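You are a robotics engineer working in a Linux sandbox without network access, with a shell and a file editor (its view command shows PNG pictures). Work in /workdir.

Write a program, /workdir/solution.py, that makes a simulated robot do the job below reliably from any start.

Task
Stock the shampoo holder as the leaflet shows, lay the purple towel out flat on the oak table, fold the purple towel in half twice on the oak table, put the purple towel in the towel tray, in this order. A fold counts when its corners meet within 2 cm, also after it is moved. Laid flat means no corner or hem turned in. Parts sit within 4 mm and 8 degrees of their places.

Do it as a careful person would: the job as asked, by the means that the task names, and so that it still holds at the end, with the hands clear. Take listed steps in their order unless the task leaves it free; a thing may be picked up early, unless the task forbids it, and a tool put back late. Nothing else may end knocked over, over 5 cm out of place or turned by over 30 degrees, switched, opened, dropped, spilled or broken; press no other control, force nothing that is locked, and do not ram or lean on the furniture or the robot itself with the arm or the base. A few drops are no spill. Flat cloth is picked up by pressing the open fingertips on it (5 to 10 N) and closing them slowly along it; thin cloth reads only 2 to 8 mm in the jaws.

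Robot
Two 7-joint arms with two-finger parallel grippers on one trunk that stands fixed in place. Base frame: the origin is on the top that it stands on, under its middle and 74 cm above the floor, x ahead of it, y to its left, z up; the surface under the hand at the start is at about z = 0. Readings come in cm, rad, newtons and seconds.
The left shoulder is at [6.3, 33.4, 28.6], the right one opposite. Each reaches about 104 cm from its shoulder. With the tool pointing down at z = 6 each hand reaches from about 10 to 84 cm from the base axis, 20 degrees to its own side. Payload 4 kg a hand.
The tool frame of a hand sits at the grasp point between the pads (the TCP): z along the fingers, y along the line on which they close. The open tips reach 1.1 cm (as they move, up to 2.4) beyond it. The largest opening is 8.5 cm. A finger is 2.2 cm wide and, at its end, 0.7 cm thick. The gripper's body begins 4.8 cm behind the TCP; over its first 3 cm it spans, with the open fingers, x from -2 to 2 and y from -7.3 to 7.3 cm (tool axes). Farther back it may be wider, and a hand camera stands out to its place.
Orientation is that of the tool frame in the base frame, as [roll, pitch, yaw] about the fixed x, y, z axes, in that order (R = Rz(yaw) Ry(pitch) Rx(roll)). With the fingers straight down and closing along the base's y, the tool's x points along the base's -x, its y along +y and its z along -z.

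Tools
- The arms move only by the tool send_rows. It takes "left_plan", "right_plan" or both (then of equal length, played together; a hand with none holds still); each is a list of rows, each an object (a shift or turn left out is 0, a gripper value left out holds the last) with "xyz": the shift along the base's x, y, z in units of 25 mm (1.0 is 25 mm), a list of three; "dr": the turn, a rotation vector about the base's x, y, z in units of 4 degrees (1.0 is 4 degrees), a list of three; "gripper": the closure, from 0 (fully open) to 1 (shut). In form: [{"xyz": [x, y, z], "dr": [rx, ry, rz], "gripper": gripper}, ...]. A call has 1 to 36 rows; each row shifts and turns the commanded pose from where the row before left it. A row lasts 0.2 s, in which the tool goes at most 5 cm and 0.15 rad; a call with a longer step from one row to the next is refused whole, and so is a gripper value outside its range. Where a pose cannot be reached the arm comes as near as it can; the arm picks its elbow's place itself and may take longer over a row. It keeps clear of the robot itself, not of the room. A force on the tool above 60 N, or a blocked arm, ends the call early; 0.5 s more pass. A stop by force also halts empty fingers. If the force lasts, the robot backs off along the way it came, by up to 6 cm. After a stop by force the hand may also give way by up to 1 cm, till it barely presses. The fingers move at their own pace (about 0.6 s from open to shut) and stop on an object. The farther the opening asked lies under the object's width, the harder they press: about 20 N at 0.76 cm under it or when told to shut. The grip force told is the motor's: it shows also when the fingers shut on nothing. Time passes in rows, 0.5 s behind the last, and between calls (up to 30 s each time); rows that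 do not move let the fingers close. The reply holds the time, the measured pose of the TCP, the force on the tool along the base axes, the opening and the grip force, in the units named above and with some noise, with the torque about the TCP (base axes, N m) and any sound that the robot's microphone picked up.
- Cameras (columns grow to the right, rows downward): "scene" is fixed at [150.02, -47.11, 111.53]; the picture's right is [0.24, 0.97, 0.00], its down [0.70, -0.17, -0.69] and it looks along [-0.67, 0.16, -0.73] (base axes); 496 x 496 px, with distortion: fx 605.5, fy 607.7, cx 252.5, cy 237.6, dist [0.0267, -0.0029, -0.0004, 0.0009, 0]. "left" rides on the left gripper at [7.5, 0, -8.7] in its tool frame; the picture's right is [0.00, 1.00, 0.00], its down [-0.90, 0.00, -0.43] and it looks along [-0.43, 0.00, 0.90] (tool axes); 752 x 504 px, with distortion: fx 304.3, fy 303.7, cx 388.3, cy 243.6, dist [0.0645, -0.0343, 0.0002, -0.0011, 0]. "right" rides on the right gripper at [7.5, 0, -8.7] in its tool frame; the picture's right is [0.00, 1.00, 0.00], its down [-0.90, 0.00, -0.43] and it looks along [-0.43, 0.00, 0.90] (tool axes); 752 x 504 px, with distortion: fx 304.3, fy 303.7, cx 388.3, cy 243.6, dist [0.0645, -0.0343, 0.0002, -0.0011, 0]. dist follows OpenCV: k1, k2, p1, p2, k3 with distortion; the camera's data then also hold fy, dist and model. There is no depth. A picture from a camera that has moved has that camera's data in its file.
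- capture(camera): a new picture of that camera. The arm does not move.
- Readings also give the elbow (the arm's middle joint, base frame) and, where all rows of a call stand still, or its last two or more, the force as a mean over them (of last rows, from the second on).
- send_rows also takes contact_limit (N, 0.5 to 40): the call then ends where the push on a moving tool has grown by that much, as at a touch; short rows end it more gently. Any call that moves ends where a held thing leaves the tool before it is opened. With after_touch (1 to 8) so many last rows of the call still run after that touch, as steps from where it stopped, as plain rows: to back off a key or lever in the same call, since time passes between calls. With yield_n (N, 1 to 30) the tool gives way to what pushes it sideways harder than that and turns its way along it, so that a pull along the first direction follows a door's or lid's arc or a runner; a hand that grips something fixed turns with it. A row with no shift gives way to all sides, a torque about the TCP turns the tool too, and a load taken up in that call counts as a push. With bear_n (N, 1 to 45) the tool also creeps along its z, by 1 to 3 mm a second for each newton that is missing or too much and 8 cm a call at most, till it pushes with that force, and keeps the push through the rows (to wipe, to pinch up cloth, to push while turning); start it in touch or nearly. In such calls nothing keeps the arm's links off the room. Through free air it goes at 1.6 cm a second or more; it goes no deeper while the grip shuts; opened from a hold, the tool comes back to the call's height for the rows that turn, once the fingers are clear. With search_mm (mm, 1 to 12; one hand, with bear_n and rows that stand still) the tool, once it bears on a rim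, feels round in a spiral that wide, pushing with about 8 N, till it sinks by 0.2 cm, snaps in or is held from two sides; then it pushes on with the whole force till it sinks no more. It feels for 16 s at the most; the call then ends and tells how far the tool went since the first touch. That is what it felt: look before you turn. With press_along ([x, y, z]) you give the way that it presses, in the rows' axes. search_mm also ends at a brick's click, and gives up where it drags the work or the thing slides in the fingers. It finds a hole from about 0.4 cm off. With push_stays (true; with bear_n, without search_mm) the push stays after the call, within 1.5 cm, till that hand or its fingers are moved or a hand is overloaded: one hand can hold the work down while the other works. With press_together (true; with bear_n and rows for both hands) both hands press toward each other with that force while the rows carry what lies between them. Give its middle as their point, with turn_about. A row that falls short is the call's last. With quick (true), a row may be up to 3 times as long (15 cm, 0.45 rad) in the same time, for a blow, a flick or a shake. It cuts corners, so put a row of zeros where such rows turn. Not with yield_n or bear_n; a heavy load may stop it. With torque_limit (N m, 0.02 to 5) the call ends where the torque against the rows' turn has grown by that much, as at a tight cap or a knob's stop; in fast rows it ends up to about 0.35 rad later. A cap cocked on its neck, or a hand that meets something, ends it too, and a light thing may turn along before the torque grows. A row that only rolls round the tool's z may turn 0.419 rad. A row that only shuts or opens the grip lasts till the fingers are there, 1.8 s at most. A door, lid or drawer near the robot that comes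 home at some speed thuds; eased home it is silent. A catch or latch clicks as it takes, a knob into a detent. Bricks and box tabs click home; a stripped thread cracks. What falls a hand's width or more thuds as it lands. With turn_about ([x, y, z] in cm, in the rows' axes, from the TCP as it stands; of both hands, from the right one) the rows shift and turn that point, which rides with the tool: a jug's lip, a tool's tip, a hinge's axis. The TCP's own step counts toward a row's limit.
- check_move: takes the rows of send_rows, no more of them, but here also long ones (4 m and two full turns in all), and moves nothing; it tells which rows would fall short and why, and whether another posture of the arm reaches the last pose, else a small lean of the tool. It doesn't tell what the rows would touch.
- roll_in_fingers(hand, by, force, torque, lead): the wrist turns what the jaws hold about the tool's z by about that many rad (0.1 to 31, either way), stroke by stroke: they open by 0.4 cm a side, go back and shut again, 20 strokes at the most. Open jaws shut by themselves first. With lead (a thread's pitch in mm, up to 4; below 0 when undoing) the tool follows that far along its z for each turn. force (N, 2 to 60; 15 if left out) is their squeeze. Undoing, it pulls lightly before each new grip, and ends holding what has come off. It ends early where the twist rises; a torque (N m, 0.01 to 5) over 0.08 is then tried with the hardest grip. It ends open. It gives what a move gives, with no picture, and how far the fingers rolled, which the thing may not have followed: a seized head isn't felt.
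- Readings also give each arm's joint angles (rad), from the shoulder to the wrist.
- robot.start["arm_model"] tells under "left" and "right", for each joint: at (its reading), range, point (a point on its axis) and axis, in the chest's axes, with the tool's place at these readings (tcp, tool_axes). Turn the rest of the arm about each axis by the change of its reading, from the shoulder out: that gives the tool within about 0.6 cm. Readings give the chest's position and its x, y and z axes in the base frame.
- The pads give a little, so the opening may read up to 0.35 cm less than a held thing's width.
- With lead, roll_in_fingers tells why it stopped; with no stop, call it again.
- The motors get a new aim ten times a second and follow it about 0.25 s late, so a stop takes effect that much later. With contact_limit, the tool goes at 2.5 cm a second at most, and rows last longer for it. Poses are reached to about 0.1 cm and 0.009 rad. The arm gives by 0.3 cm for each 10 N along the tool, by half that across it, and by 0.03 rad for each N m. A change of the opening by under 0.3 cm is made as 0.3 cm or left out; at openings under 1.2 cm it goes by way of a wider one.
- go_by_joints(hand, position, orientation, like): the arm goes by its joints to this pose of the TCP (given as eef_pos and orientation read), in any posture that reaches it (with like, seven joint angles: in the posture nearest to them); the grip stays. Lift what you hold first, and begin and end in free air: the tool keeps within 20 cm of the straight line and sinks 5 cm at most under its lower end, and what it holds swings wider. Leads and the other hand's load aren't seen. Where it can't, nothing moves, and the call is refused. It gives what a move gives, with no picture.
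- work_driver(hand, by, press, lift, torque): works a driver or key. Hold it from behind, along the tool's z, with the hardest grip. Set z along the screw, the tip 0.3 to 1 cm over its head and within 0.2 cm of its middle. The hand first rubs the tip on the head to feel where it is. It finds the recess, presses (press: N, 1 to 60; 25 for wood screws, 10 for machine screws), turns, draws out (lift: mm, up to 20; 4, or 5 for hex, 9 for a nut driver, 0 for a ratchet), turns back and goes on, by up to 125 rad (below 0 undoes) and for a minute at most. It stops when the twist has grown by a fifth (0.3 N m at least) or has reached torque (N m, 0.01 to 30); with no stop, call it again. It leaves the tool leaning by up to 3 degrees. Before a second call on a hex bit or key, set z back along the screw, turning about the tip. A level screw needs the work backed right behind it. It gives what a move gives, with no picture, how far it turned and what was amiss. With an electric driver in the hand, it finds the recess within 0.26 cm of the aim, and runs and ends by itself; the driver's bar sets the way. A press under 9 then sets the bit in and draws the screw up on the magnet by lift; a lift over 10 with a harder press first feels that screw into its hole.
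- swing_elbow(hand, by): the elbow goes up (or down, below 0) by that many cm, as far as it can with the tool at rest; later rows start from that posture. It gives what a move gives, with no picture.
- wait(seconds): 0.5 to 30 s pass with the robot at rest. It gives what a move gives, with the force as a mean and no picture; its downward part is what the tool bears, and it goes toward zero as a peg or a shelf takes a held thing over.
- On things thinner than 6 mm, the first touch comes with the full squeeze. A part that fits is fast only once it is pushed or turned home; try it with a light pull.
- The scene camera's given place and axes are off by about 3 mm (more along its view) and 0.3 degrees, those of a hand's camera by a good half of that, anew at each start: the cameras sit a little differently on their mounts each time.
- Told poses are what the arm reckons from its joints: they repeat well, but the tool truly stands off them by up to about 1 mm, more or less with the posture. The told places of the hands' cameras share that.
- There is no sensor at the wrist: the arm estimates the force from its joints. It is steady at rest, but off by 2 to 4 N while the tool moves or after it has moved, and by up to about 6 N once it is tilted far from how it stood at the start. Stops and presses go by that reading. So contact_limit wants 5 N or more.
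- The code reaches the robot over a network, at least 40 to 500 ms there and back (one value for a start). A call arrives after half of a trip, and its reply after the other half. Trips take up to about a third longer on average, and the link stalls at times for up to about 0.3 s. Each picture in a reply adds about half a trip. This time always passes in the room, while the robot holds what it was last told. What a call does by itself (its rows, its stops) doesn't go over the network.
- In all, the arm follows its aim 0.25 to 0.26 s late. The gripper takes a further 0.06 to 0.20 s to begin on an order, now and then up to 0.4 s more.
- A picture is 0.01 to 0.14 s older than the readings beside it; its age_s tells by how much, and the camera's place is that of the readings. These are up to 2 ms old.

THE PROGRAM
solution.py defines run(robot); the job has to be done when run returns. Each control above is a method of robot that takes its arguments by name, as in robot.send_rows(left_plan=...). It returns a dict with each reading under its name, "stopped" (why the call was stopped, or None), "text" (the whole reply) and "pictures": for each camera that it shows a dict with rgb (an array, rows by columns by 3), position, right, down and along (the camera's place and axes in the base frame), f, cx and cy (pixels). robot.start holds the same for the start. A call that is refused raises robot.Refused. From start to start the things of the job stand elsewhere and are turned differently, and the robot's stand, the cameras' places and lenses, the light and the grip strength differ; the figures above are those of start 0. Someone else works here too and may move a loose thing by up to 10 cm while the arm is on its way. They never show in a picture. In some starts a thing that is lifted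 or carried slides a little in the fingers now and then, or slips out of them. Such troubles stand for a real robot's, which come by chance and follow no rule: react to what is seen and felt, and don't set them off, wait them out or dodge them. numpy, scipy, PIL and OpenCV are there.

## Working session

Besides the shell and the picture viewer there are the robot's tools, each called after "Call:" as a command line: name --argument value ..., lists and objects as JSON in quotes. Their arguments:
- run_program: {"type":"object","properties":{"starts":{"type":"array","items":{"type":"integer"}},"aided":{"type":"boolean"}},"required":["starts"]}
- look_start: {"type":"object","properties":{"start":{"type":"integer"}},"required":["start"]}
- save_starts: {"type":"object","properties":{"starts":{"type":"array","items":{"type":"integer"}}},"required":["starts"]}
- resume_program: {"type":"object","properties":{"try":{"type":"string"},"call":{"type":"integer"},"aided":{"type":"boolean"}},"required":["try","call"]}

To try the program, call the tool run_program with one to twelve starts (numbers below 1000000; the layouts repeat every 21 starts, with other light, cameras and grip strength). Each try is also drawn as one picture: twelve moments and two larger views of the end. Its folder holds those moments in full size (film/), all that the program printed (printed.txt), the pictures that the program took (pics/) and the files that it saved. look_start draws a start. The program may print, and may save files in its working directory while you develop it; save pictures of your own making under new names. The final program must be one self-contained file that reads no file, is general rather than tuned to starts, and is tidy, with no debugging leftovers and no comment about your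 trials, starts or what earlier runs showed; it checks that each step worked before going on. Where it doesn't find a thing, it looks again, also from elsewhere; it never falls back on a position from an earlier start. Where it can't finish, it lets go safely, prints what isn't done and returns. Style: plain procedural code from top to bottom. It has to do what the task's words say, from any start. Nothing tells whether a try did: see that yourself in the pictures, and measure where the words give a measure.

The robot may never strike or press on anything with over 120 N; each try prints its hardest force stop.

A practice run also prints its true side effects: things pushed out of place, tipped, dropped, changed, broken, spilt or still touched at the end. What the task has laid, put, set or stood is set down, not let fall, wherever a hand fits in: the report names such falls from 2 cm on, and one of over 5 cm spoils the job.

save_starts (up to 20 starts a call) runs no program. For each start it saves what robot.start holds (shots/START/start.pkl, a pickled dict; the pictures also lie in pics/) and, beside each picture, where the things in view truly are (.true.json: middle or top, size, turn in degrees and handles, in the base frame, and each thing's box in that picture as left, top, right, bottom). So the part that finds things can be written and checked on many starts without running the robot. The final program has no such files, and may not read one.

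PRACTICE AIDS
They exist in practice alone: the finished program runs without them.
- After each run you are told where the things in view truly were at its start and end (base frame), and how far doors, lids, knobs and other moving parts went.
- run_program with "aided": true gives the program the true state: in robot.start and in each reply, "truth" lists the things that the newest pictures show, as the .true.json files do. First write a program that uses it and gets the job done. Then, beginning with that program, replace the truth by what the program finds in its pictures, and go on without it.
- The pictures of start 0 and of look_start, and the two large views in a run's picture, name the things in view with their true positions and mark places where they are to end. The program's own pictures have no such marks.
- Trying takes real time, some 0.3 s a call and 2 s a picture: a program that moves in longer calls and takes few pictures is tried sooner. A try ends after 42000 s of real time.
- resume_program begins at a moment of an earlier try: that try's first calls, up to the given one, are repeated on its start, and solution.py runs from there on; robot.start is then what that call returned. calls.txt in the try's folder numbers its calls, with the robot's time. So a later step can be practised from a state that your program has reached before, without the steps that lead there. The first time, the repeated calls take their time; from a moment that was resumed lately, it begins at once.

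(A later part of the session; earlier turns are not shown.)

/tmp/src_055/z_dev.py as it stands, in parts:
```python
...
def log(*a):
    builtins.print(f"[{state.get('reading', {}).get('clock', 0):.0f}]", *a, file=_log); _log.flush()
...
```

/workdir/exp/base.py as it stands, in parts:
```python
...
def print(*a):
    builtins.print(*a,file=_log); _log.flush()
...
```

```bash
cd /workdir && cat > pairs.py <<'EOF'
import re,glob,sys,ast,numpy as np,collections
rows=[]
for d in sorted(glob.glob(f'runs/{sys.argv[1]}*')):
    L=open(d+'/log.txt').read().split('\n'); prev=None
    for l in L:
        m=re.match(r'\[(\d+)\]\s+(.*)',l)
        if not m: continue
        t,b=m.groups()
        if b.startswith('towel '):
            a=float(re.search(r'area ([\d.]+)',b).group(1)); C=np.array(ast.literal_eval(re.search(r'T (\[\[.*?\]\])',b).group(1)))
            if prev: prev['next']=a; rows.append(prev); prev=None
        elif b.startswith('tips'):
            T=ast.literal_eval(b[5:]); P=np.array([p for _,p in T]); W=np.array([w for w,_ in T])
            D=np.linalg.norm(C[:,None,:2]-P,axis=-1); vis=np.where(D.min(1)<1.5,W[D.argmin(1)],0)
            g=lambda i,j: np.linalg.norm((C[i]-C[j])[:2])
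            prev=dict(run=d[14:],t=t,a=a,vis=vis,P=P,C=C,act='?')
            prev['e']=[(round(vis[i]*vis[j],2),round(g(i,j))) for i,j in ((0,1),(3,2),(0,3),(1,2),(0,2),(1,3))]; prev['took']=[]
        elif prev and b.startswith('pinch'):
            e=np.array(ast.literal_eval(re.search(r'(\[.*?\])',b).group(1))); k=np.linalg.norm(C[:,:2]-e,axis=1); prev['took'].append(''.join(str(i) for i in range(4) if k[i]<3.5) or '-')
for r in rows:
    if r['a']>0.35: print(r['run'],r['t'].rjust(4),'%.2f'%r['a'],'vis',' '.join('%.1f'%v for v in r['vis']),' '.join(f'{n}:{w:.1f}/{g:2d}' if w>0 else ' '*9 for n,(w,g) in zip(('01','32','03','12','02','13'),r['e'])),'took',','.join(r['took']).ljust(6),'-> %.2f'%r['next'])
EOF
python3 pairs.py 055
```

```text
147  428 0.53 vis 0.0 0.0 0.0 0.8                                                             took -,1    -> 0.85
147  481 0.85 vis 0.8 0.0 0.0 0.9                     03:0.7/43                               took 3,0    -> 1.02
147  692 0.39 vis 0.0 0.7 0.9 0.9           32:0.8/ 2           12:0.6/30           13:0.6/30 took 23     -> 0.58
147  728 0.58 vis 0.9 0.0 0.0 0.7                     03:0.7/43                               took 3,0    -> 1.01
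147 1025 0.47 vis 0.0 0.0 0.8 0.8           32:0.6/ 1                                         took -,-    -> 0.55
147 1074 0.55 vis 0.8 0.0 0.4 0.2           32:0.1/ 3 03:0.2/42           02:0.4/40           took 2,0    -> 1.02
148  328 0.55 vis 0.0 0.0 0.0 0.8                                                             took 3,-    -> 0.63
148  388 0.63 vis 0.8 0.8 0.8 0.8 01:0.6/19 32:0.6/26 03:0.6/41 12:0.7/42 02:0.7/25 13:0.6/50 took 2,1    -> 0.96
148  449 0.96 vis 0.5 0.9 0.8 0.9 01:0.4/26 32:0.8/26 03:0.4/44 12:0.8/43 02:0.4/50 13:0.8/51 took 2,1    -> 1.00
148  700 0.49 vis 0.3 0.8 0.0 0.6 01:0.3/13           03:0.2/42                     13:0.5/45 took 3,1    -> 0.56
148  770 0.56 vis 0.9 0.8 0.0 0.4 01:0.8/25           03:0.3/42                     13:0.3/48 took 3,0    -> 0.95
148  834 0.95 vis 0.9 0.6 0.9 0.9 01:0.5/23 32:0.8/26 03:0.8/43 12:0.5/44 02:0.8/51 13:0.5/49 took 3,0    -> 1.01
148 1291 0.44 vis 0.0 0.9 0.0 0.0                                                             took -,01   -> 0.69
149  301 0.47 vis 0.0 0.8 0.0 0.6                                                   13:0.5/47 took 3,-    -> 0.79
149  367 0.79 vis 0.0 0.9 0.0 0.6                                                   13:0.6/49 took -,1    -> 0.88
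149  424 0.88 vis 0.9 0.9 0.0 0.0 01:0.9/26                                                   took 2,1    -> 0.88
149  478 0.88 vis 0.9 0.9 0.0 0.0 01:0.8/26                                                   took 3,0    -> 0.95
149  530 0.95 vis 0.9 0.9 0.4 0.9 01:0.8/26 32:0.3/24 03:0.8/43 12:0.3/40 02:0.3/46 13:0.8/51 took 3,0    -> 0.99
149  721 0.40 vis 0.0 0.0 0.0 0.0                                                             took -      -> 0.38
149  757 0.38 vis 0.0 0.3 0.6 0.0                               12:0.2/34                     took 23     -> 0.38
149  794 0.38 vis 0.0 1.0 0.0 0.0                                                             took 1      -> 0.49
149  823 0.49 vis 0.0 0.8 0.0 0.9                                                   13:0.7/48 took 1,-    -> 0.60
149  878 0.60 vis 0.9 0.7 0.3 0.0 01:0.7/25                     12:0.2/43 02:0.3/33           took 0,-    -> 0.48
149  935 0.48 vis 0.4 0.5 0.0 0.0 01:0.2/21                                                   took 0      -> 0.49
149  970 0.49 vis 0.3 0.0 0.9 0.0                                         02:0.3/49           took 2      -> 0.42
149 1014 0.42 vis 0.0 0.0 0.7 0.0                                                             took 2      -> 0.52
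149 1049 0.52 vis 0.7 0.3 0.8 0.0 01:0.2/14                     12:0.3/40 02:0.6/50           took 2      -> 0.43
149 1082 0.43 vis 0.8 0.7 0.5 0.0 01:0.6/10                     12:0.4/42 02:0.4/42           took -,0    -> 0.58
149 1139 0.58 vis 0.4 0.9 0.9 0.0 01:0.4/21                     12:0.9/43 02:0.4/42           took 2,1    -> 0.99
150  273 0.51 vis 0.0 0.3 0.0 0.7                                                   13:0.2/49 took -,1    -> 0.82
150  332 0.82 vis 0.0 0.0 0.0 0.9                                                             took 3,0    -> 1.00
150  382 1.00 vis 0.8 0.9 0.9 0.8 01:0.7/26 32:0.8/26 03:0.7/43 12:0.8/43 02:0.7/49 13:0.8/51 took 2,1    -> 1.01
150 1035 0.45 vis 0.9 0.5 0.0 0.6 01:0.5/ 7           03:0.5/30                     13:0.3/29 took 0,-    -> 0.42
150 1087 0.42 vis 0.3 0.0 0.0 0.9                     03:0.3/42                               took -,3    -> 0.60
150 1142 0.60 vis 0.9 0.0 0.9 0.2           32:0.2/23 03:0.2/43           02:0.9/30           took 0      -> 0.65
150 1190 0.65 vis 0.7 0.0 0.8 0.0                                         02:0.6/51           took 0,-    -> 0.76
150 1250 0.76 vis 0.8 0.0 0.8 0.0                                         02:0.7/50           took -,-    -> 0.64
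151  343 0.56 vis 0.0 0.9 0.3 0.6           32:0.2/22           12:0.3/36           13:0.6/49 took -,1    -> 0.65
151  394 0.65 vis 0.9 0.7 0.9 0.9 01:0.6/25 32:0.8/26 03:0.8/38 12:0.6/41 02:0.8/18 13:0.6/50 took 3,0    -> 0.98
151  774 0.41 vis 0.9 0.0 0.3 0.0                                         02:0.2/25           took -,2    -> 0.50
151  832 0.50 vis 0.0 0.9 0.2 0.0                               12:0.2/39                     took 1,-    -> 0.72
151  882 0.72 vis 0.9 0.9 0.2 0.0 01:0.7/27                     12:0.2/43 02:0.2/49           took 0,-    -> 0.88
151  936 0.88 vis 0.8 0.9 0.6 0.0 01:0.8/27                     12:0.6/40 02:0.5/48           took 1,-    -> 0.58
151  990 0.58 vis 0.0 0.2 1.0 0.0                               12:0.2/41                     took 2      -> 0.48
151 1022 0.48 vis 0.0 0.0 0.5 0.0                                                             took 2,-    -> 0.58
151 1073 0.58 vis 0.0 0.9 0.2 0.0                               12:0.2/38                     took 1      -> 0.53
151 1106 0.53 vis 0.0 0.8 0.0 0.0                                                             took 1,-    -> 0.52
151 1161 0.52 vis 0.9 0.6 0.0 0.0 01:0.5/26                                                   took 0,-    -> 0.57
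151 1208 0.57 vis 0.3 0.9 0.0 0.0 01:0.2/23                                                   took -      -> 0.40
151 1243 0.40 vis 0.9 0.0 0.0 0.0                                                             took -      -> 0.38
151 1278 0.38 vis 0.0 0.0 0.0 0.0                                                             took -      -> 0.40
152  314 0.44 vis 0.0 0.0 0.3 0.7           32:0.2/19                                         took 3,-    -> 0.89
152  364 0.89 vis 0.0 0.9 0.9 0.9           32:0.9/26           12:0.8/44           13:0.8/50 took 2,1    -> 1.02
152  566 0.40 vis 0.0 0.0 0.0 0.8                                                             took 23     -> 0.52
152  598 0.52 vis 0.0 0.0 0.5 0.0                                                             took -,-    -> 0.88
152  653 0.88 vis 0.9 0.9 0.5 0.9 01:0.8/26 32:0.4/19 03:0.8/43 12:0.4/43 02:0.5/46 13:0.8/51 took 0,3    -> 1.01
152  926 0.40 vis 0.0 0.0 0.0 0.0                                                             took -      -> 0.46
152  956 0.46 vis 0.0 0.0 0.0 0.9                                                             took 3,-    -> 0.72
152 1003 0.72 vis 0.0 0.9 0.9 0.7           32:0.6/26           12:0.9/43           13:0.6/48 took 2,1    -> 0.99
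152 1053 0.99 vis 0.9 0.7 0.9 0.0 01:0.6/27                     12:0.7/43 02:0.8/50           took 2,1    -> 1.02
152 1257 0.49 vis 0.0 0.9 0.0 0.9                                                   13:0.8/43 took 1,23   -> 0.48
152 1306 0.48 vis 0.0 0.9 0.0 0.6                                                   13:0.6/43 took -,-    -> 0.54
153  299 0.57 vis 0.0 0.2 0.0 0.7                                                   13:0.2/49 took 1,-    -> 0.82
153  360 0.82 vis 0.9 0.0 0.0 0.9                     03:0.8/44                               took 0,3    -> 1.02
153  602 0.49 vis 0.0 0.0 0.0 0.0                                                             took -,-    -> 0.61
153  657 0.61 vis 0.9 0.0 0.9 0.3           32:0.3/26 03:0.3/39           02:0.8/15           took 0      -> 0.41
153  690 0.41 vis 0.0 0.9 0.0 0.0                                                             took 2      -> 0.54
153  733 0.54 vis 0.9 0.0 0.0 0.0                                                             took 0      -> 0.44
153  774 0.44 vis 0.7 0.0 0.0 0.4                     03:0.3/36                               took -,0    -> 0.61
153  831 0.61 vis 0.4 0.0 0.6 0.9           32:0.6/16 03:0.4/43           02:0.3/50           took 2      -> 0.46
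153  864 0.46 vis 0.9 0.9 0.3 0.0 01:0.8/20                     12:0.2/33 02:0.3/50           took -,0    -> 0.94
153  919 0.94 vis 0.6 1.0 0.9 0.0 01:0.6/24                     12:0.9/44 02:0.6/51           took 2,1    -> 1.02
153 1257 0.36 vis 0.0 0.4 0.0 0.0                                                             took 1      -> 0.43
153 1289 0.43 vis 0.2 0.5 0.0 0.8 01:0.1/ 5           03:0.1/42                     13:0.4/39 took -,23   -> 0.46
154  511 0.45 vis 0.0 0.9 0.0 0.7                                                   13:0.6/48 took -,1    -> 0.64
154  557 0.64 vis 0.9 0.5 0.9 0.8 01:0.5/26 32:0.7/26 03:0.7/39 12:0.5/41 02:0.9/18 13:0.4/50 took 2,1    -> 0.97
154  607 0.97 vis 1.0 0.8 0.9 0.9 01:0.8/23 32:0.8/27 03:0.9/43 12:0.7/42 02:0.8/48 13:0.8/50 took 3,0    -> 1.01
154  816 0.41 vis 0.0 0.4 0.0 0.7                                                   13:0.3/25 took -,3    -> 0.53
154  871 0.53 vis 0.9 0.0 0.9 0.9           32:0.8/27 03:0.8/36           02:0.8/12           took 0,3    -> 0.65
154  926 0.65 vis 0.8 0.9 0.0 0.3 01:0.7/26           03:0.2/43                     13:0.2/47 took -,3    -> 0.64
154  985 0.64 vis 0.9 0.9 0.9 0.9 01:0.8/26 32:0.8/27 03:0.8/34 12:0.8/36 02:0.8/12 13:0.8/45 took 0      -> 0.49
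154 1039 0.49 vis 0.4 0.0 0.3 0.9           32:0.3/19 03:0.4/40           02:0.1/49           took 3,0    -> 1.01
154 1250 0.48 vis 0.9 0.0 0.9 0.0                                         02:0.8/44           took -,2    -> 0.58
154 1302 0.58 vis 0.9 0.9 0.2 0.0 01:0.8/15                     12:0.2/43 02:0.2/48           took 1,3    -> 0.59
155  434 0.58 vis 0.0 0.2 0.0 0.9                                                   13:0.2/50 took -,3    -> 0.66
155  532 0.66 vis 0.0 0.9 0.0 0.7                                                   13:0.6/44 took -,-    -> 0.64
155  589 0.64 vis 0.7 0.0 0.9 0.9           32:0.8/27 03:0.6/36           02:0.7/48           took 3,0    -> 0.98
155  647 0.98 vis 0.3 0.9 0.9 0.9 01:0.3/24 32:0.8/26 03:0.3/42 12:0.8/44 02:0.3/50 13:0.8/50 took 1,2    -> 1.01
155 1042 0.50 vis 0.7 0.7 0.0 0.7 01:0.5/ 1           03:0.5/42                     13:0.5/43 took 01,-   -> 0.40
155 1111 0.40 vis 0.2 0.5 0.0 0.5 01:0.1/ 4           03:0.1/43                     13:0.2/43 took 3      -> 0.42
155 1206 0.42 vis 0.8 0.0 0.0 0.6                     03:0.5/39                               took 3,0    -> 0.72
155 1257 0.72 vis 0.9 0.0 0.0 0.9                     03:0.8/44                               took 2,0    -> 0.52
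155 1307 0.52 vis 0.0 0.0 0.0 0.9                                                             took -,-    -> 0.75
156  278 0.57 vis 0.0 0.0 0.2 0.8           32:0.2/22                                         took 3,-    -> 0.64
156  343 0.64 vis 0.8 0.0 0.3 0.8           32:0.3/21 03:0.7/40           02:0.3/20           took 3,0    -> 0.64
156  402 0.64 vis 0.8 0.0 0.3 0.9           32:0.3/21 03:0.8/40           02:0.3/20           took 3,0    -> 1.00
156  680 0.39 vis 0.9 0.0 0.0 0.5                     03:0.5/37                               took 01     -> 0.49
156  713 0.49 vis 0.5 0.0 0.8 0.0                                         02:0.4/44           took 2      -> 0.50
156  748 0.50 vis 0.3 0.0 0.3 0.0                                         02:0.1/50           took 0,-    -> 0.71
156  805 0.71 vis 0.3 0.9 0.9 0.0 01:0.3/24                     12:0.9/44 02:0.3/51           took 1,2    -> 0.98
156  859 0.98 vis 0.9 0.9 0.7 0.9 01:0.8/26 32:0.6/25 03:0.8/43 12:0.7/43 02:0.6/51 13:0.8/50 took 1,2    -> 0.99
156  964 0.42 vis 0.0 0.0 0.0 0.9                                                             took 3      -> 0.36
156  998 0.36 vis 0.0 0.0 0.5 0.0                                                             took -      -> 0.46
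156 1031 0.46 vis 0.8 0.0 0.5 0.0                                         02:0.4/45           took 2,0    -> 0.51
156 1094 0.51 vis 0.4 0.0 0.6 0.9           32:0.6/25 03:0.3/42           02:0.2/44           took 3,-    -> 0.54
156 1162 0.54 vis 0.0 0.0 0.0 0.8                                                             took 3      -> 0.64
156 1197 0.64 vis 0.0 0.8 0.0 0.9                                                   13:0.7/50 took -,1    -> 0.76
156 1250 0.76 vis 0.9 0.7 0.0 0.9 01:0.6/26           03:0.8/44                     13:0.7/49 took 3,0    -> 1.01
161  336 0.43 vis 0.0 0.9 0.7 0.8           32:0.6/19           12:0.6/32           13:0.7/47 took 2,1    -> 0.97
161  385 0.97 vis 0.9 0.8 0.9 0.9 01:0.8/24 32:0.9/26 03:0.9/43 12:0.8/43 02:0.9/49 13:0.8/50 took 3,0    -> 1.02
161  645 0.45 vis 0.5 0.0 0.9 0.0                                         02:0.5/49           took -,2    -> 0.83
161  694 0.83 vis 0.9 0.0 0.3 0.9           32:0.3/25 03:0.8/44           02:0.2/51           took 0,3    -> 0.99
161  742 0.99 vis 0.9 0.0 0.8 0.9           32:0.7/26 03:0.8/43           02:0.7/51           took 0,3    -> 1.00
161  948 0.36 vis 0.0 0.9 0.3 0.0                               12:0.2/31                     took 1      -> 0.47
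161 1006 0.47 vis 0.0 0.7 0.0 0.9                                                   13:0.6/48 took 3,-    -> 0.56
161 1052 0.56 vis 0.8 0.7 0.0 0.8 01:0.5/16           03:0.6/40                     13:0.5/48 took 3,0    -> 0.47
161 1100 0.47 vis 0.0 0.9 0.9 0.8           32:0.7/24           12:0.8/33           13:0.7/47 took 2,1    -> 0.98
161 1153 0.98 vis 0.8 0.8 0.9 0.9 01:0.7/24 32:0.8/26 03:0.8/43 12:0.8/42 02:0.8/48 13:0.8/51 took 2      -> 0.46
161 1209 0.46 vis 0.0 0.0 0.8 0.0                                                             took 1,2    -> 0.47
161 1259 0.47 vis 0.5 0.5 0.3 0.9 01:0.3/14 32:0.3/24 03:0.5/33 12:0.1/37 02:0.1/48 13:0.5/29 took -,3    -> 0.53
163  362 0.52 vis 0.0 0.2 0.0 0.7                                                   13:0.2/49 took -,1    -> 0.76
163  414 0.76 vis 1.0 0.9 0.0 0.9 01:0.8/26           03:0.9/43                     13:0.8/51 took 3,0    -> 1.01
163  968 0.47 vis 0.2 0.8 0.0 0.9 01:0.2/14           03:0.2/39                     13:0.7/35 took 1      -> 0.50
163 1023 0.50 vis 0.0 0.8 0.0 0.8                                                   13:0.6/49 took -,1    -> 0.78
163 1076 0.78 vis 0.9 0.8 0.0 0.9 01:0.7/26           03:0.8/43                     13:0.7/50 took 3,0    -> 1.01
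```

```bash
cd /workdir && python3 fold1.py 055 | cut -c1-220; python3 fold.py 055 | cut -c1-220; python3 carry.py 055 | cut -c1-200 | head -70
```

```text
151  447 far  r0 tilt  -0.0 read 0.56 edge   1.6  -0.4 z0   0.3   0.9 | laid   1.1  -3.0 z 1.0 | top   0.7  -0.9 bottom  -0.2  -0.1 z   2.3   0.3 gap   0.9  -0.8
152  710 far  r0 tilt  -0.0 read 0.64 edge   1.7   0.0 z0   0.7   0.3 | laid   1.5  -3.0 z 1.4 | top   1.1  -1.0 bottom  -0.4  -0.9 z   2.2   0.3 gap   1.4  -0.1
163 1131 far  r0 tilt  -0.4 read 0.40 edge   1.7  -0.1 z0   0.3   0.4 | laid   1.0  -3.0 z 1.3 | top   1.1   0.2 bottom   0.0   0.1 z   2.5   0.3 gap   1.1   0.0
149 1196 far  l0 tilt  -0.2 read 0.30 edge   2.0  -0.2 z0   1.0   0.3 | laid   0.4  -3.1 z 2.8 | top   1.0  -1.4 bottom   0.3  -1.4 z   1.1   0.3 gap   0.7   0.0
148  894 far  r1 tilt  -0.0 read 0.36 edge   1.7  -0.3 z0   0.7   0.3 | laid   2.1  -3.1 z 2.9 | top   2.5  -0.6 bottom   0.6  -0.8 z   1.1   0.3 gap   1.9   0.2
163  484 far  r0 tilt  -0.4 read 0.40 edge   1.8  -0.2 z0   0.3   0.3 | laid   0.9  -3.3 z 1.2 | top   1.1   0.1 bottom  -0.1  -0.2 z   2.1   0.3 gap   1.2   0.3
154  656 far  r0 tilt  -0.4 read 0.31 edge   1.5  -0.6 z0   1.5   0.3 | laid   1.3  -3.1 z 3.0 | top   1.3  -0.9 bottom  -0.5  -1.2 z   1.3   0.3 gap   1.8   0.3
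150  431 far  r0 tilt  -0.4 read 0.53 edge   1.8  -0.2 z0   0.3   1.1 | laid   1.1  -3.4 z 1.3 | top   1.0   0.1 bottom  -0.3  -0.4 z   2.5   0.5 gap   1.3   0.5
153  418 far  r1 tilt  -0.0 read 0.33 edge   2.1  -0.5 z0   0.4   0.5 | laid   2.3  -3.2 z 2.7 | top   2.4  -1.0 bottom  -0.0  -1.5 z   1.5   0.5 gap   2.4   0.5
148  511 far  r1 tilt  -0.0 read 0.32 edge   1.9  -0.1 z0   0.3   0.3 | laid   2.9  -3.2 z 2.4 | top   1.9   0.2 bottom   0.3  -0.3 z   1.7   0.3 gap   1.6   0.5
152  419 far  r0 tilt  -0.0 read 0.36 edge   0.9  -0.4 z0   0.3   1.5 | laid   0.7  -2.4 z 2.4 | top   0.7   0.6 bottom  -0.2   0.1 z   1.6   0.6 gap   0.9   0.5
156 1304 far  r1 tilt  -0.0 read 0.32 edge   1.8  -0.3 z0   1.4   0.3 | laid   1.3  -2.7 z 2.9 | top   1.5  -0.9 bottom   0.2  -1.6 z   1.0   0.4 gap   1.3   0.7
147  784 far  r0 tilt  -0.0 read 0.65 edge   1.9   0.0 z0   0.3   1.0 | laid   1.3  -2.9 z 1.3 | top   1.3   0.7 bottom  -0.1  -0.0 z   1.9   0.4 gap   1.5   0.7
149  585 far  r1 tilt  -0.0 read 0.27 edge   1.8  -0.1 z0   0.9   0.3 | laid   2.1  -3.1 z 3.5 | top   1.6  -0.9 bottom   0.5  -1.9 z   0.8   0.3 gap   1.2   0.9
154 1096 far  r0 tilt  -0.4 read 0.41 edge   1.1  -0.3 z0   0.3   0.3 | laid   1.7  -3.3 z 1.3 | top   1.5   0.3 bottom  -0.4  -0.8 z   2.3   0.3 gap   1.9   1.0
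152 1100 far  r0 tilt  -0.0 read 0.60 edge   1.7  -0.0 z0   0.3   0.9 | laid   1.0  -3.0 z 1.3 | top   1.1   0.4 bottom  -0.1  -0.9 z   2.0   0.5 gap   1.1   1.3
155  699 far  r0 tilt  -0.0 read 0.45 edge   2.0   0.1 z0   0.3   0.8 | laid   1.1  -3.0 z 1.4 | top   1.2   0.6 bottom   0.2  -1.0 z   1.8   0.6 gap   1.0   1.6
147 1126 far  r0 tilt  -0.0 read 0.45 edge   2.1   0.1 z0   0.4   0.8 | laid   1.1  -3.0 z 1.5 | top   1.1   0.9 bottom  -0.1  -0.8 z   1.7   0.3 gap   1.2   1.6
161  438 far  r0 tilt  -0.4 read 0.27 edge   1.6  -0.2 z0   1.5   0.3 | laid   1.5  -3.1 z 2.9 | top   1.1  -0.0 bottom   0.5  -1.8 z   0.6   0.3 gap   0.5   1.7
147  533 far  r0 tilt  -0.0 read 0.33 edge   1.8  -0.1 z0   0.7   0.4 | laid   1.8  -2.9 z 3.5 | top   1.1   0.5 bottom   0.4  -1.3 z   0.3   0.3 gap   0.7   1.8
153  976 far  r1 tilt  -0.0 read 0.39 edge   1.6   0.1 z0   1.3   0.3 | laid   1.5  -3.0 z 1.8 | top   1.6   0.8 bottom  -0.1  -1.2 z   1.4   0.3 gap   1.6   2.0
161  792 far  r0 tilt  -0.4 read 0.61 edge   1.5  -0.0 z0   0.6   0.3 | laid   1.7  -3.0 z 2.7 | top   2.1   3.2 bottom   0.1   0.5 z   0.3   0.4 gap   2.0   2.7
156  468 far  r1 tilt  -0.0 read 0.40 edge   1.8  -0.2 z0   1.3   1.2 | laid   1.8  -2.6 z 3.5 | top   3.5   3.4 bottom   1.6  -0.1 z   0.4   1.1 gap   1.9   3.4
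153  418 goal l0 tilt  -0.2 read 0.63 edge  -1.7  -0.1 z0   0.3   1.6 | laid   1.0  -3.3 z 1.7 | top   1.3  -0.3 bottom   0.3   1.2 z   1.1   1.5 gap   1.0  -1.5
154  656 goal l1 tilt  -0.0 read 0.44 edge  -2.1   0.0 z0   0.3   0.3 | laid   1.3  -3.3 z 1.4 | top   1.2  -0.4 bottom  -0.0   0.5 z   1.9   0.3 gap   1.3  -0.9
150  431 goal l1 tilt  -0.0 read 0.60 edge  -1.6  -0.0 z0   0.3   0.4 | laid   0.8  -3.4 z 1.5 | top   0.6  -0.5 bottom  -0.1   0.3 z   2.5   0.5 gap   0.7  -0.8
156 1304 goal l0 tilt  -0.2 read 0.28 edge  -1.6  -0.3 z0   1.5   0.3 | laid   0.6  -2.9 z 3.6 | top   1.2  -0.9 bottom   0.3  -0.1 z   1.2   0.3 gap   0.9  -0.8
148  894 goal l0 tilt  -0.2 read 0.40 edge  -2.0   0.3 z0   0.6   0.3 | laid   0.7  -3.1 z 2.6 | top   1.4  -1.2 bottom   0.5  -0.4 z   0.7   0.3 gap   0.9  -0.8
149  585 goal l0 tilt  -0.2 read 0.46 edge  -1.8   0.2 z0   0.5   0.3 | laid   1.0  -3.1 z 2.2 | top   1.3   0.3 bottom   0.1   0.8 z   1.8   0.3 gap   1.2  -0.6
149 1196 goal r1 tilt  -0.0 read 0.42 edge  -1.7   0.0 z0   0.9   0.3 | laid   0.4  -3.2 z 1.8 | top   0.3   0.7 bottom   0.0   1.2 z   1.5   0.3 gap   0.3  -0.5
147 1126 goal l1 tilt  -0.0 read 0.45 edge  -1.7   0.0 z0   0.3   1.1 | laid   0.8  -3.2 z 1.3 | top   0.9  -0.4 bottom   0.1   0.1 z   2.1   0.9 gap   0.8  -0.5
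154 1096 goal l1 tilt  -0.0 read 0.44 edge  -1.7  -0.2 z0   0.3   0.3 | laid   0.9  -3.2 z 1.1 | top   0.9  -0.5 bottom  -0.4  -0.1 z   2.0   0.3 gap   1.3  -0.5
163  484 goal l1 tilt  -0.0 read 0.48 edge  -1.5  -0.3 z0   0.7   1.1 | laid   0.4  -2.9 z 1.2 | top   0.5  -0.5 bottom   0.1  -0.2 z   2.5   0.9 gap   0.4  -0.3
155  699 goal l1 tilt  -0.2 read 0.45 edge  -1.4   0.0 z0   0.3   1.4 | laid   1.5  -3.1 z 1.4 | top   1.1  -0.3 bottom   0.1   0.0 z   1.4   0.9 gap   1.0  -0.3
163 1131 goal l1 tilt  -0.0 read 0.44 edge  -1.6  -0.2 z0   0.3   0.3 | laid   1.1  -3.2 z 1.2 | top   1.2  -0.8 bottom   0.3  -0.6 z   1.8   0.3 gap   0.9  -0.3
151  447 goal l1 tilt  -0.0 read 0.43 edge  -1.6  -0.1 z0   0.4   1.0 | laid   0.6  -2.9 z 1.5 | top   0.6  -0.0 bottom  -0.1   0.2 z   1.9   0.9 gap   0.6  -0.2
161  792 goal l1 tilt  -0.0 read 0.65 edge  -1.4  -0.1 z0   0.4   0.3 | laid   0.9  -3.0 z 1.4 | top   0.8  -0.5 bottom  -0.0  -0.3 z   2.0   0.3 gap   0.8  -0.2
161  438 goal l1 tilt  -0.0 read 0.48 edge  -1.8  -0.2 z0   0.6   0.3 | laid   0.5  -3.0 z 1.5 | top   0.6  -0.1 bottom  -0.1   0.2 z   1.8   0.3 gap   0.7  -0.2
152 1100 goal l1 tilt  -0.0 read 0.64 edge  -1.6  -0.2 z0   0.3   0.3 | laid   1.1  -2.7 z 1.1 | top   1.1  -0.5 bottom   0.2  -0.3 z   2.1   0.3 gap   0.9  -0.2
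153  976 goal l0 tilt  -0.2 read 0.60 edge  -1.6  -0.1 z0   0.3   0.3 | laid   1.5  -3.2 z 1.6 | top   1.1   0.0 bottom  -0.0   0.1 z   0.8   0.3 gap   1.1  -0.1
147  784 goal l1 tilt  -0.0 read 0.47 edge  -1.8   0.0 z0   0.3   1.3 | laid   0.7  -2.8 z 1.3 | top   0.6  -0.1 bottom   0.1  -0.1 z   2.4   1.0 gap   0.5  -0.0
147  533 goal l1 tilt  -0.0 read 0.47 edge  -1.7   0.3 z0   0.3   1.4 | laid   1.2  -2.8 z 1.3 | top   1.1   0.2 bottom   0.1   0.2 z   1.9   1.1 gap   1.1  -0.0
148  511 goal l0 tilt  -0.2 read 0.72 edge  -1.7   0.1 z0   0.6   0.3 | laid   0.5  -3.4 z 4.0 | top   0.3   0.2 bottom  -0.3  -0.0 z   1.0   0.3 gap   0.6   0.2
152  710 goal l1 tilt  -0.0 read 0.43 edge  -1.9  -0.0 z0   0.3   1.5 | laid   0.9  -2.2 z 1.1 | top   0.9   0.1 bottom   0.2  -0.1 z   1.8   1.0 gap   0.7   0.3
152  419 goal l1 tilt  -0.0 read 0.64 edge  -1.6  -0.1 z0   0.8   1.3 | laid   1.0  -2.5 z 1.4 | top   0.9   0.0 bottom   0.2  -0.2 z   1.9   0.8 gap   0.7   0.3
156  468 goal l0 tilt  -0.2 read 0.44 edge  -1.7   0.1 z0   1.0   0.3 | laid   1.3  -3.0 z 3.1 | top   1.3   3.3 bottom   0.4   1.2 z   0.4   0.3 gap   1.0   2.1
055 147  533  4.0 F1 goal   1.1  -0.0 far   0.7   1.8 z   1.1   1.9   0.3   0.3 | F2 r 1.6 2-1   1.0   0.0 3-4   0.7   1.4 3-2  -0.7   0.7 z   1.8   2.3 0.33 0.47 1.35
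055 147  784  3.9 F1 goal   0.5  -0.0 far   1.5   0.7 z   1.0   2.4   1.9   0.4 | F2 r 1.3 2-1   0.6   0.4 3-4   1.0   0.5 3-2  -0.2   0.5 z   1.5   2.1 0.65 0.47 0.72
055 147 1126  3.5 F1 goal   0.8  -0.5 far   1.2   1.6 z   0.9   2.1   1.7   0.3 | F2 r 1.5 2-1   0.8  -0.2 3-4   0.9   1.2 3-2  -0.2   0.4 z   1.6   2.2 0.45 0.45 0.75
055 148  511  4.5 F1 goal   0.6   0.2 far   1.6   0.5 z   0.3   1.0   1.7   0.3 | F2 l 1.5 2-1   0.6   0.3 3-4   1.0   0.6 3-2  -0.5   0.4 z   1.1   2.9 0.72 0.32 0.76
055 148  894  4.5 F1 goal   0.9  -0.8 far   1.9   0.2 z   0.3   0.7   1.1   0.3 | F2 l 1.3 2-1   1.0  -0.9 3-4   1.0   0.3 3-2  -0.2   0.8 z   1.2   2.3 0.4 0.36 0.79
055 149  585  6.6 F1 goal   1.2  -0.6 far   1.2   0.9 z   0.3   1.8   0.8   0.3 | F2 l 2.2 2-1   1.1  -0.2 3-4   1.5   1.5 3-2  -0.3   0.3 z   2.0   3.0 0.46 0.27 0.76
055 149 1196  9.8 F1 goal   0.3  -0.5 far   0.7   0.0 z   0.3   1.5   1.1   0.3 | F2 l 1.5 2-1   0.3  -0.3 3-4   1.2  -0.7 3-2  -0.1  -0.2 z   1.5   2.5 0.3 0.42 0.95
055 150  431  9.5 F1 goal   0.7  -0.8 far   1.3   0.5 z   0.5   2.5   2.5   0.5 | F2 l 1.6 2-1   0.7  -0.3 3-4   1.2   1.1 3-2   0.3   0.4 z   1.3   2.2 0.53 0.6 0.75
055 151  447  4.1 F1 goal   0.6  -0.2 far   0.9  -0.8 z   0.9   1.9   2.3   0.3 | F2 r 1.4 2-1   0.6   0.0 3-4   1.4  -0.2 3-2   0.1   0.2 z   1.4   2.0 0.56 0.43 0.71
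055 152  419  3.1 F1 goal   0.7   0.3 far   0.9   0.5 z   0.8   1.9   1.6   0.6 | F2 r 1.6 2-1   0.6   0.6 3-4   1.5   0.2 3-2  -0.1   0.7 z   1.4   2.1 0.36 0.64 1.4
055 152  710  3.3 F1 goal   0.7   0.3 far   1.4  -0.1 z   1.0   1.8   2.2   0.3 | F2 r 1.7 2-1   0.7   0.3 3-4   1.3   0.1 3-2  -0.3   0.7 z   1.3   2.0 0.64 0.43 0.71
055 152 1100  3.5 F1 goal   0.9  -0.2 far   1.1   1.3 z   0.3   2.1   2.0   0.5 | F2 r 1.6 2-1   0.8   0.2 3-4   1.2   1.1 3-2   0.2   0.4 z   1.4   2.2 0.6 0.64 0.8
055 153  418  5.2 F1 goal   1.0  -1.5 far   2.4   0.5 z   1.5   1.1   1.5   0.5 | F2 l 2.6 2-1   1.0  -1.7 3-4  -0.5   0.6 3-2  -1.3   2.2 z   1.8   2.2 0.63 0.33 0.72
055 153  976  5.2 F1 goal   1.1  -0.1 far   1.6   2.0 z   0.3   0.8   1.4   0.3 | F2 l 1.9 2-1   1.2  -0.2 3-4   1.0   1.6 3-2   0.5   0.4 z   1.3   2.5 0.6 0.39 0.72
055 154  656 11.1 F1 goal   1.3  -0.9 far   1.8   0.3 z   0.3   1.9   1.3   0.3 | F2 l 7.4 2-1   1.3  -0.6 3-4  -7.4   0.3 3-2  -6.7  -2.6 z   1.4   3.6 0.31 0.44 0.85
055 154 1096 13.7 F1 goal   1.3  -0.5 far   1.9   1.0 z   0.3   2.0   2.3   0.3 | F2 l 2.9 2-1   1.3  -0.2 3-4  -1.3   1.9 3-2  -1.9   2.2 z   1.7   2.6 0.41 0.44 1.16
055 155  699  4.4 F1 goal   1.0  -0.3 far   1.0   1.6 z   0.9   1.4   1.8   0.6 | F2 l 2.0 2-1   0.9  -0.3 3-4   1.2   1.6 3-2   0.4   0.3 z   1.3   2.6 0.45 0.45 0.75
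055 156  468  6.2 F1 goal   1.0   2.1 far   1.9   3.4 z   0.3   0.4   0.4   1.1 | F2 l 4.2 2-1   1.1   2.3 3-4   1.0   4.0 3-2  -0.8   0.2 z   1.6   2.5 0.44 0.4 1.32
055 156 1304  6.1 F1 goal   0.9  -0.8 far   1.3   0.7 z   0.3   1.2   1.0   0.4 | F2 l 1.3 2-1   1.0  -0.8 3-4   0.4   0.6 3-2   0.2   1.3 z   0.8   1.9 0.28 0.32 0.76
055 161  438 12.2 F1 goal   0.7  -0.2 far   0.5   1.7 z   0.3   1.8   0.6   0.3 | F2 l 3.9 2-1   0.5  -0.2 3-4   2.3   2.7 3-2  -1.5   1.7 z   4.7   5.4 0.27 0.48 0.82
055 161  792 12.0 F1 goal   0.8  -0.2 far   2.0   2.7 z   0.3   2.0   0.3   0.4 | F2 l 2.7 2-1   0.7  -0.3 3-4  -0.4   2.4 3-2  -2.6   0.8 z   3.6   5.7 0.61 0.65 0.75
055 163  484 10.1 F1 goal   0.4  -0.3 far   1.2   0.3 z   0.9   2.5   2.1   0.3 | F2 l 1.0 2-1   0.4   0.1 3-4   0.9   0.3 3-2   0.0   0.4 z   1.5   2.3 0.4 0.48 0.76
055 163 1131  9.7 F1 goal   0.9  -0.3 far   1.1   0.0 z   0.3   1.8   2.5   0.3 | F2 l 1.0 2-1   0.8  -0.2 3-4   0.9   0.3 3-2   0.0   0.1 z   1.4   2.2 0.4 0.44 0.71
19 mean   8.2  -3.5  13.0   7.1   8.2  -1.7   8.7   7.5  -2.2   6.5  16.6 
   std   2.6   4.3   4.3   7.1   2.6   5.1   6.8   6.8   5.7   6.2   4.8
runs/055_start147
  table    1.5 u  -0.7   0.1  -0.1  -1.1  v   0.1  -0.2   0.2  -1.0  z   0.3   1.1   1.6   2.2 
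       [1257] pinch right [35.2, 15.1] [0.69, -0.73] tilt -0.0 shift -0.05 1.0
       [1266]    shut True 1.1 1.68 [0.4, -2.0, 3.2]
  laid     1.7 u  -0.7   0.1  -0.1  -0.9  v  -0.1  -0.2   0.2  -1.2  z   2.1   2.7   3.6   4.6 open 0.21 top 7.6 
  towel    2.4 u  -1.6  -0.1   0.1   0.2  v   0.7  -0.2   0.2  -0.9  z  -1.4  -1.9  -1.3  -0.5 open 0.25 top 4.4 [24.59, 24.98, 0.93] [21.5, 14.04]
       [1292] plan tug 4.4
       [1299] pinch right [16.9, 17.3] [0.71, 0.71] tilt -0.0 shift 0.0 1.0
       [1307]    shut True -0.15 1.12 [0.0, -1.5, 4.8]
  laid     2.0 u  -0.7   0.2  -0.2  -1.2  v   1.2  -0.1   0.1  -0.7  z   0.7   1.4   2.0   2.5 open 0.25 top 5.0 
  towel    2.0 u  -0.7   0.2  -0.2  -1.2  v   1.2  -0.1   0.1  -0.7  z   0.7   1.4   2.0   2.5 open 0.26 top 4.1 [16.19, 17.24, 0.99] [22.15, 14.21]
       [1346] STROKE [0.0, 0.8] [1.65, 1.28]
  towel    1.5 u  -0.7   0.2  -0.2  -1.1  v   1.0  -0.2   0.2  -0.4  z   0.7   1.5   1.9   2.5 open 0.26 top 3.8 [16.27, 17.26, 0.97] [22.24, 13.88]
runs/055_start148
  table    1.3 u  -0.9   0.1  -0.1  -1.1  v   0.5  -0.4   0.4   0.1  z   0.3   0.7   1.2   2.3 
       [1023] pinch left [39.1, 61.8] [0.03, -1.0] tilt -0.0 shift 0.05 1.0
       [1032]    shut True 1.1 1.73 [0.4, 1.8, -0.8]
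  laid     1.4 u  -0.7  -0.5   0.5  -0.2  v  -0.3  -0.4   0.4  -0.6  z   2.3   3.1   4.6   5.6 open 0.21 top 8.4 
  towel    3.2 u  -2.5  -0.6   0.6   0.5  v   1.2  -0.3   0.3   0.1  z   0.3   0.3   0.4   1.9 open 0.24 top 5.1 [56.08, 45.85, 0.19] [21.25, 14.15]
       [1061] plan tug 5.7
       [1069] pinch left [66.9, 45.8] [-1.0, 0.01] tilt -0.0 shift -0.05 1.0
       [1077]    shut True -0.15 1.24 [3.1, 1.5, 2.6]
  laid     1.8 u  -0.9   0.1  -0.1  -0.7  v   1.3  -0.3   0.3   0.2  z   0.7   1.3   1.9   2.7 open 0.23 top 6.4 
  towel    1.8 u  -0.9   0.1  -0.1  -0.6  v   1.3  -0.3   0.3   0.3  z   0.7   1.3   1.8   2.7 open 0.25 top 4.9 [68.03, 46.78, 0.1] [22.02, 13.96]
       [1103] STROKE [-0.5, 0.8] [1.66, 1.43]
  towel    1.7 u  -0.7   0.2  -0.2  -0.8  v   0.9  -0.5   0.5   0.5  z   0.7   1.3   1.9   2.6 open 0.25 top 4.7 [67.95, 47.07, 0.08] [22.05, 14.12]
       [1150] STROKE [-0.1, 0.1] [1.66, 1.62]
runs/055_start149
  table    1.5 u  -0.2   0.1  -0.1  -1.3  v   0.4   0.1  -0.1   0.6  z   0.3   1.0   1.5   2.5 
       [1304] pinch left [42.2, 17.4] [-0.08, 1.0] tilt -0.0 shift -0.25 1.0
       [1312]    shut True 1.1 1.56 [-0.7, -0.2, 1.5]
  laid     0.7 u  -0.4  -0.1   0.1   0.1  v   0.4   0.0  -0.1   0.3  z   1.5   2.9   3.7   5.1 open 0.2 top 8.1 
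  towel    1.5 u  -1.1  -0.1   0.1  -1.4  v   0.6  -0.1   0.1   0.3  z   0.3   0.8   1.6   5.3 open 0.23 top 8.1 [56.38, 56.7, 0.05] [21.01, 14.2]
       [1337] plan tug 7.3
       [1340] pinch left [66.8, 56.7] [-1.0, -0.0] tilt 0.2 shift -0.2 0.95
       [1348]    shut True -0.15 0.84 [-0.1, -2.1, 6.1]
  laid     1.2 u  -0.2   0.1  -0.0  -1.1  v   1.0   0.1  -0.0   0.4  z   0.8   1.4   1.9   2.6 open 0.23 top 6.3 
  towel    1.1 u  -0.2   0.1  -0.0  -1.0  v   1.0   0.1  -0.0   0.4  z   0.8   1.4   1.9   2.6 open 0.26 top 4.8 [67.76, 58.4, 3.03] [21.77, 13.72]
       [1358] plan tug inf
  towel    1.1 u  -0.2   0.1  -0.0  -1.0  v   1.0   0.1  -0.0   0.4  z   0.8   1.4   1.9   2.6 open 0.26 top 4.8 [67.86, 58.24, 3.02] [21.74, 13.57]
       [1364] plan tug inf
  towel    1.1 u  -0.2   0.1  -0.0  -1.0  v   1.0   0.1  -0.0   0.4  z   0.8   1.4   1.9   2.6 open 0.26 top 4.8 [67.83, 58.26, 3.02] [21.68, 13.6]
runs/055_start150
  table    1.6 u  -0.8  -0.2   0.2  -1.0  v   0.1  -0.2   0.2  -0.9  z   0.3   0.8   1.3   2.2 
       [588] pinch right [56.6, -3.4] [-0.74, -0.67] tilt -0.0 shift -0.1 1.0
       [596]    shut True 1.1 1.75 [-0.8, -1.0, 0.8]
  laid     1.3 u  -0.3  -0.2   0.2  -0.5  v  -0.5  -0.1   0.1  -1.0  z   2.5   3.6   4.0   6.1 open 0.19 top 8.3 
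  towel    1.9 u  -1.6  -0.0   0.0  -0.0  v  -0.7  -0.3   0.3  -0.3  z   0.3  -0.9  -0.1   2.1 open 0.24 top 4.8 [23.68, 25.96, 0.73] [20.8, 13.93]
       [623] plan tug 4.6
       [629] pinch right [16.3, 18.6] [0.71, 0.71] tilt -0.0 shift -0.15 1.0
       [636]    shut True -0.15 0.88 [-3.3, 2.5, 5.1]
  laid     2.2 u  -1.2   0.1  -0.1  -2.1  v  -0.3  -0.2   0.2  -0.4  z   0.7   1.3   1.8   2.5 open 0.24 top 4.8 
  towel    2.1 u  -1.1   0.1  -0.1  -2.0  v  -0.2  -0.2   0.2  -0.3  z   0.7   1.3   1.8   2.5 open 0.26 top 4.1 [16.22, 16.93, 0.64] [21.8, 13.94]
       [662] STROKE [2.0, 0.7] [2.24, 1.19]
  towel    2.3 u  -2.0  -0.1   0.1  -1.7  v  -0.6  -0.3   0.3   0.1  z   0.7   1.0   1.4   2.4 open 0.27 top 3.8 [17.03, 16.98, 0.64] [22.7, 14.16]
       [707] STROKE [1.4, -0.3] [2.05, 1.35]
  towel    2.6 u  -2.1  -0.3   0.3  -1.1  v  -0.6  -0.3   0.3   0.2  z   0.7   0.9   1.2   2.2 open 0.27 top 3.5 [17.18, 17.55, 0.6] [22.75, 13.89]
       [750] STROKE [0.5, -0.1] [1.8, 1.57]
  towel    2.5 u  -2.1  -0.2   0.2  -0.9  v  -0.6  -0.3   0.3   0.5  z   0.7   0.8   1.2   2.1 open 0.27 top 3.7 [17.24, 17.28, 0.61] [22.71, 14.25]
       [794] STROKE [1.5, -0.3] [2.39, 1.67]
  towel    3.3 u  -2.8  -0.4   0.4  -0.6  v  -0.5  -0.3   0.3   0.6  z   0.7   0.7   1.1   1.8 open 0.27 top 3.8 [17.84, 17.82, 0.6] [22.73, 14.25]
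       [825] plan tug 5.9
       [839] pinch left [9.8, 9.8] [0.71, 0.71] tilt -0.2 shift 0.2 1.0
       [847]    shut True -0.15 1.2 [-1.8, -5.4, 5.2]
  laid     2.1 u  -1.0  -0.3   0.3  -1.7  v  -0.5  -0.4   0.4   0.5  z   0.7   1.3   1.7   2.3 open 0.25 top 5.7 
  towel    2.1 u  -1.0  -0.3   0.3  -1.7  v  -0.5  -0.4   0.4   0.5  z   0.7   1.3   1.7   2.2 open 0.27 top 4.1 [16.35, 16.23, 0.62] [22.58, 14.52]
runs/055_start151
  table    1.4 u  -0.7  -0.0   0.0  -1.3  v  -0.1  -0.1   0.1   0.4  z   0.3   0.9   1.4   2.0 
       [581] pinch right [36.1, 16.1] [0.62, -0.78] tilt -0.0 shift -0.2 1.0
       [590]    shut True 1.1 1.6 [0.3, -2.6, 1.2]
```

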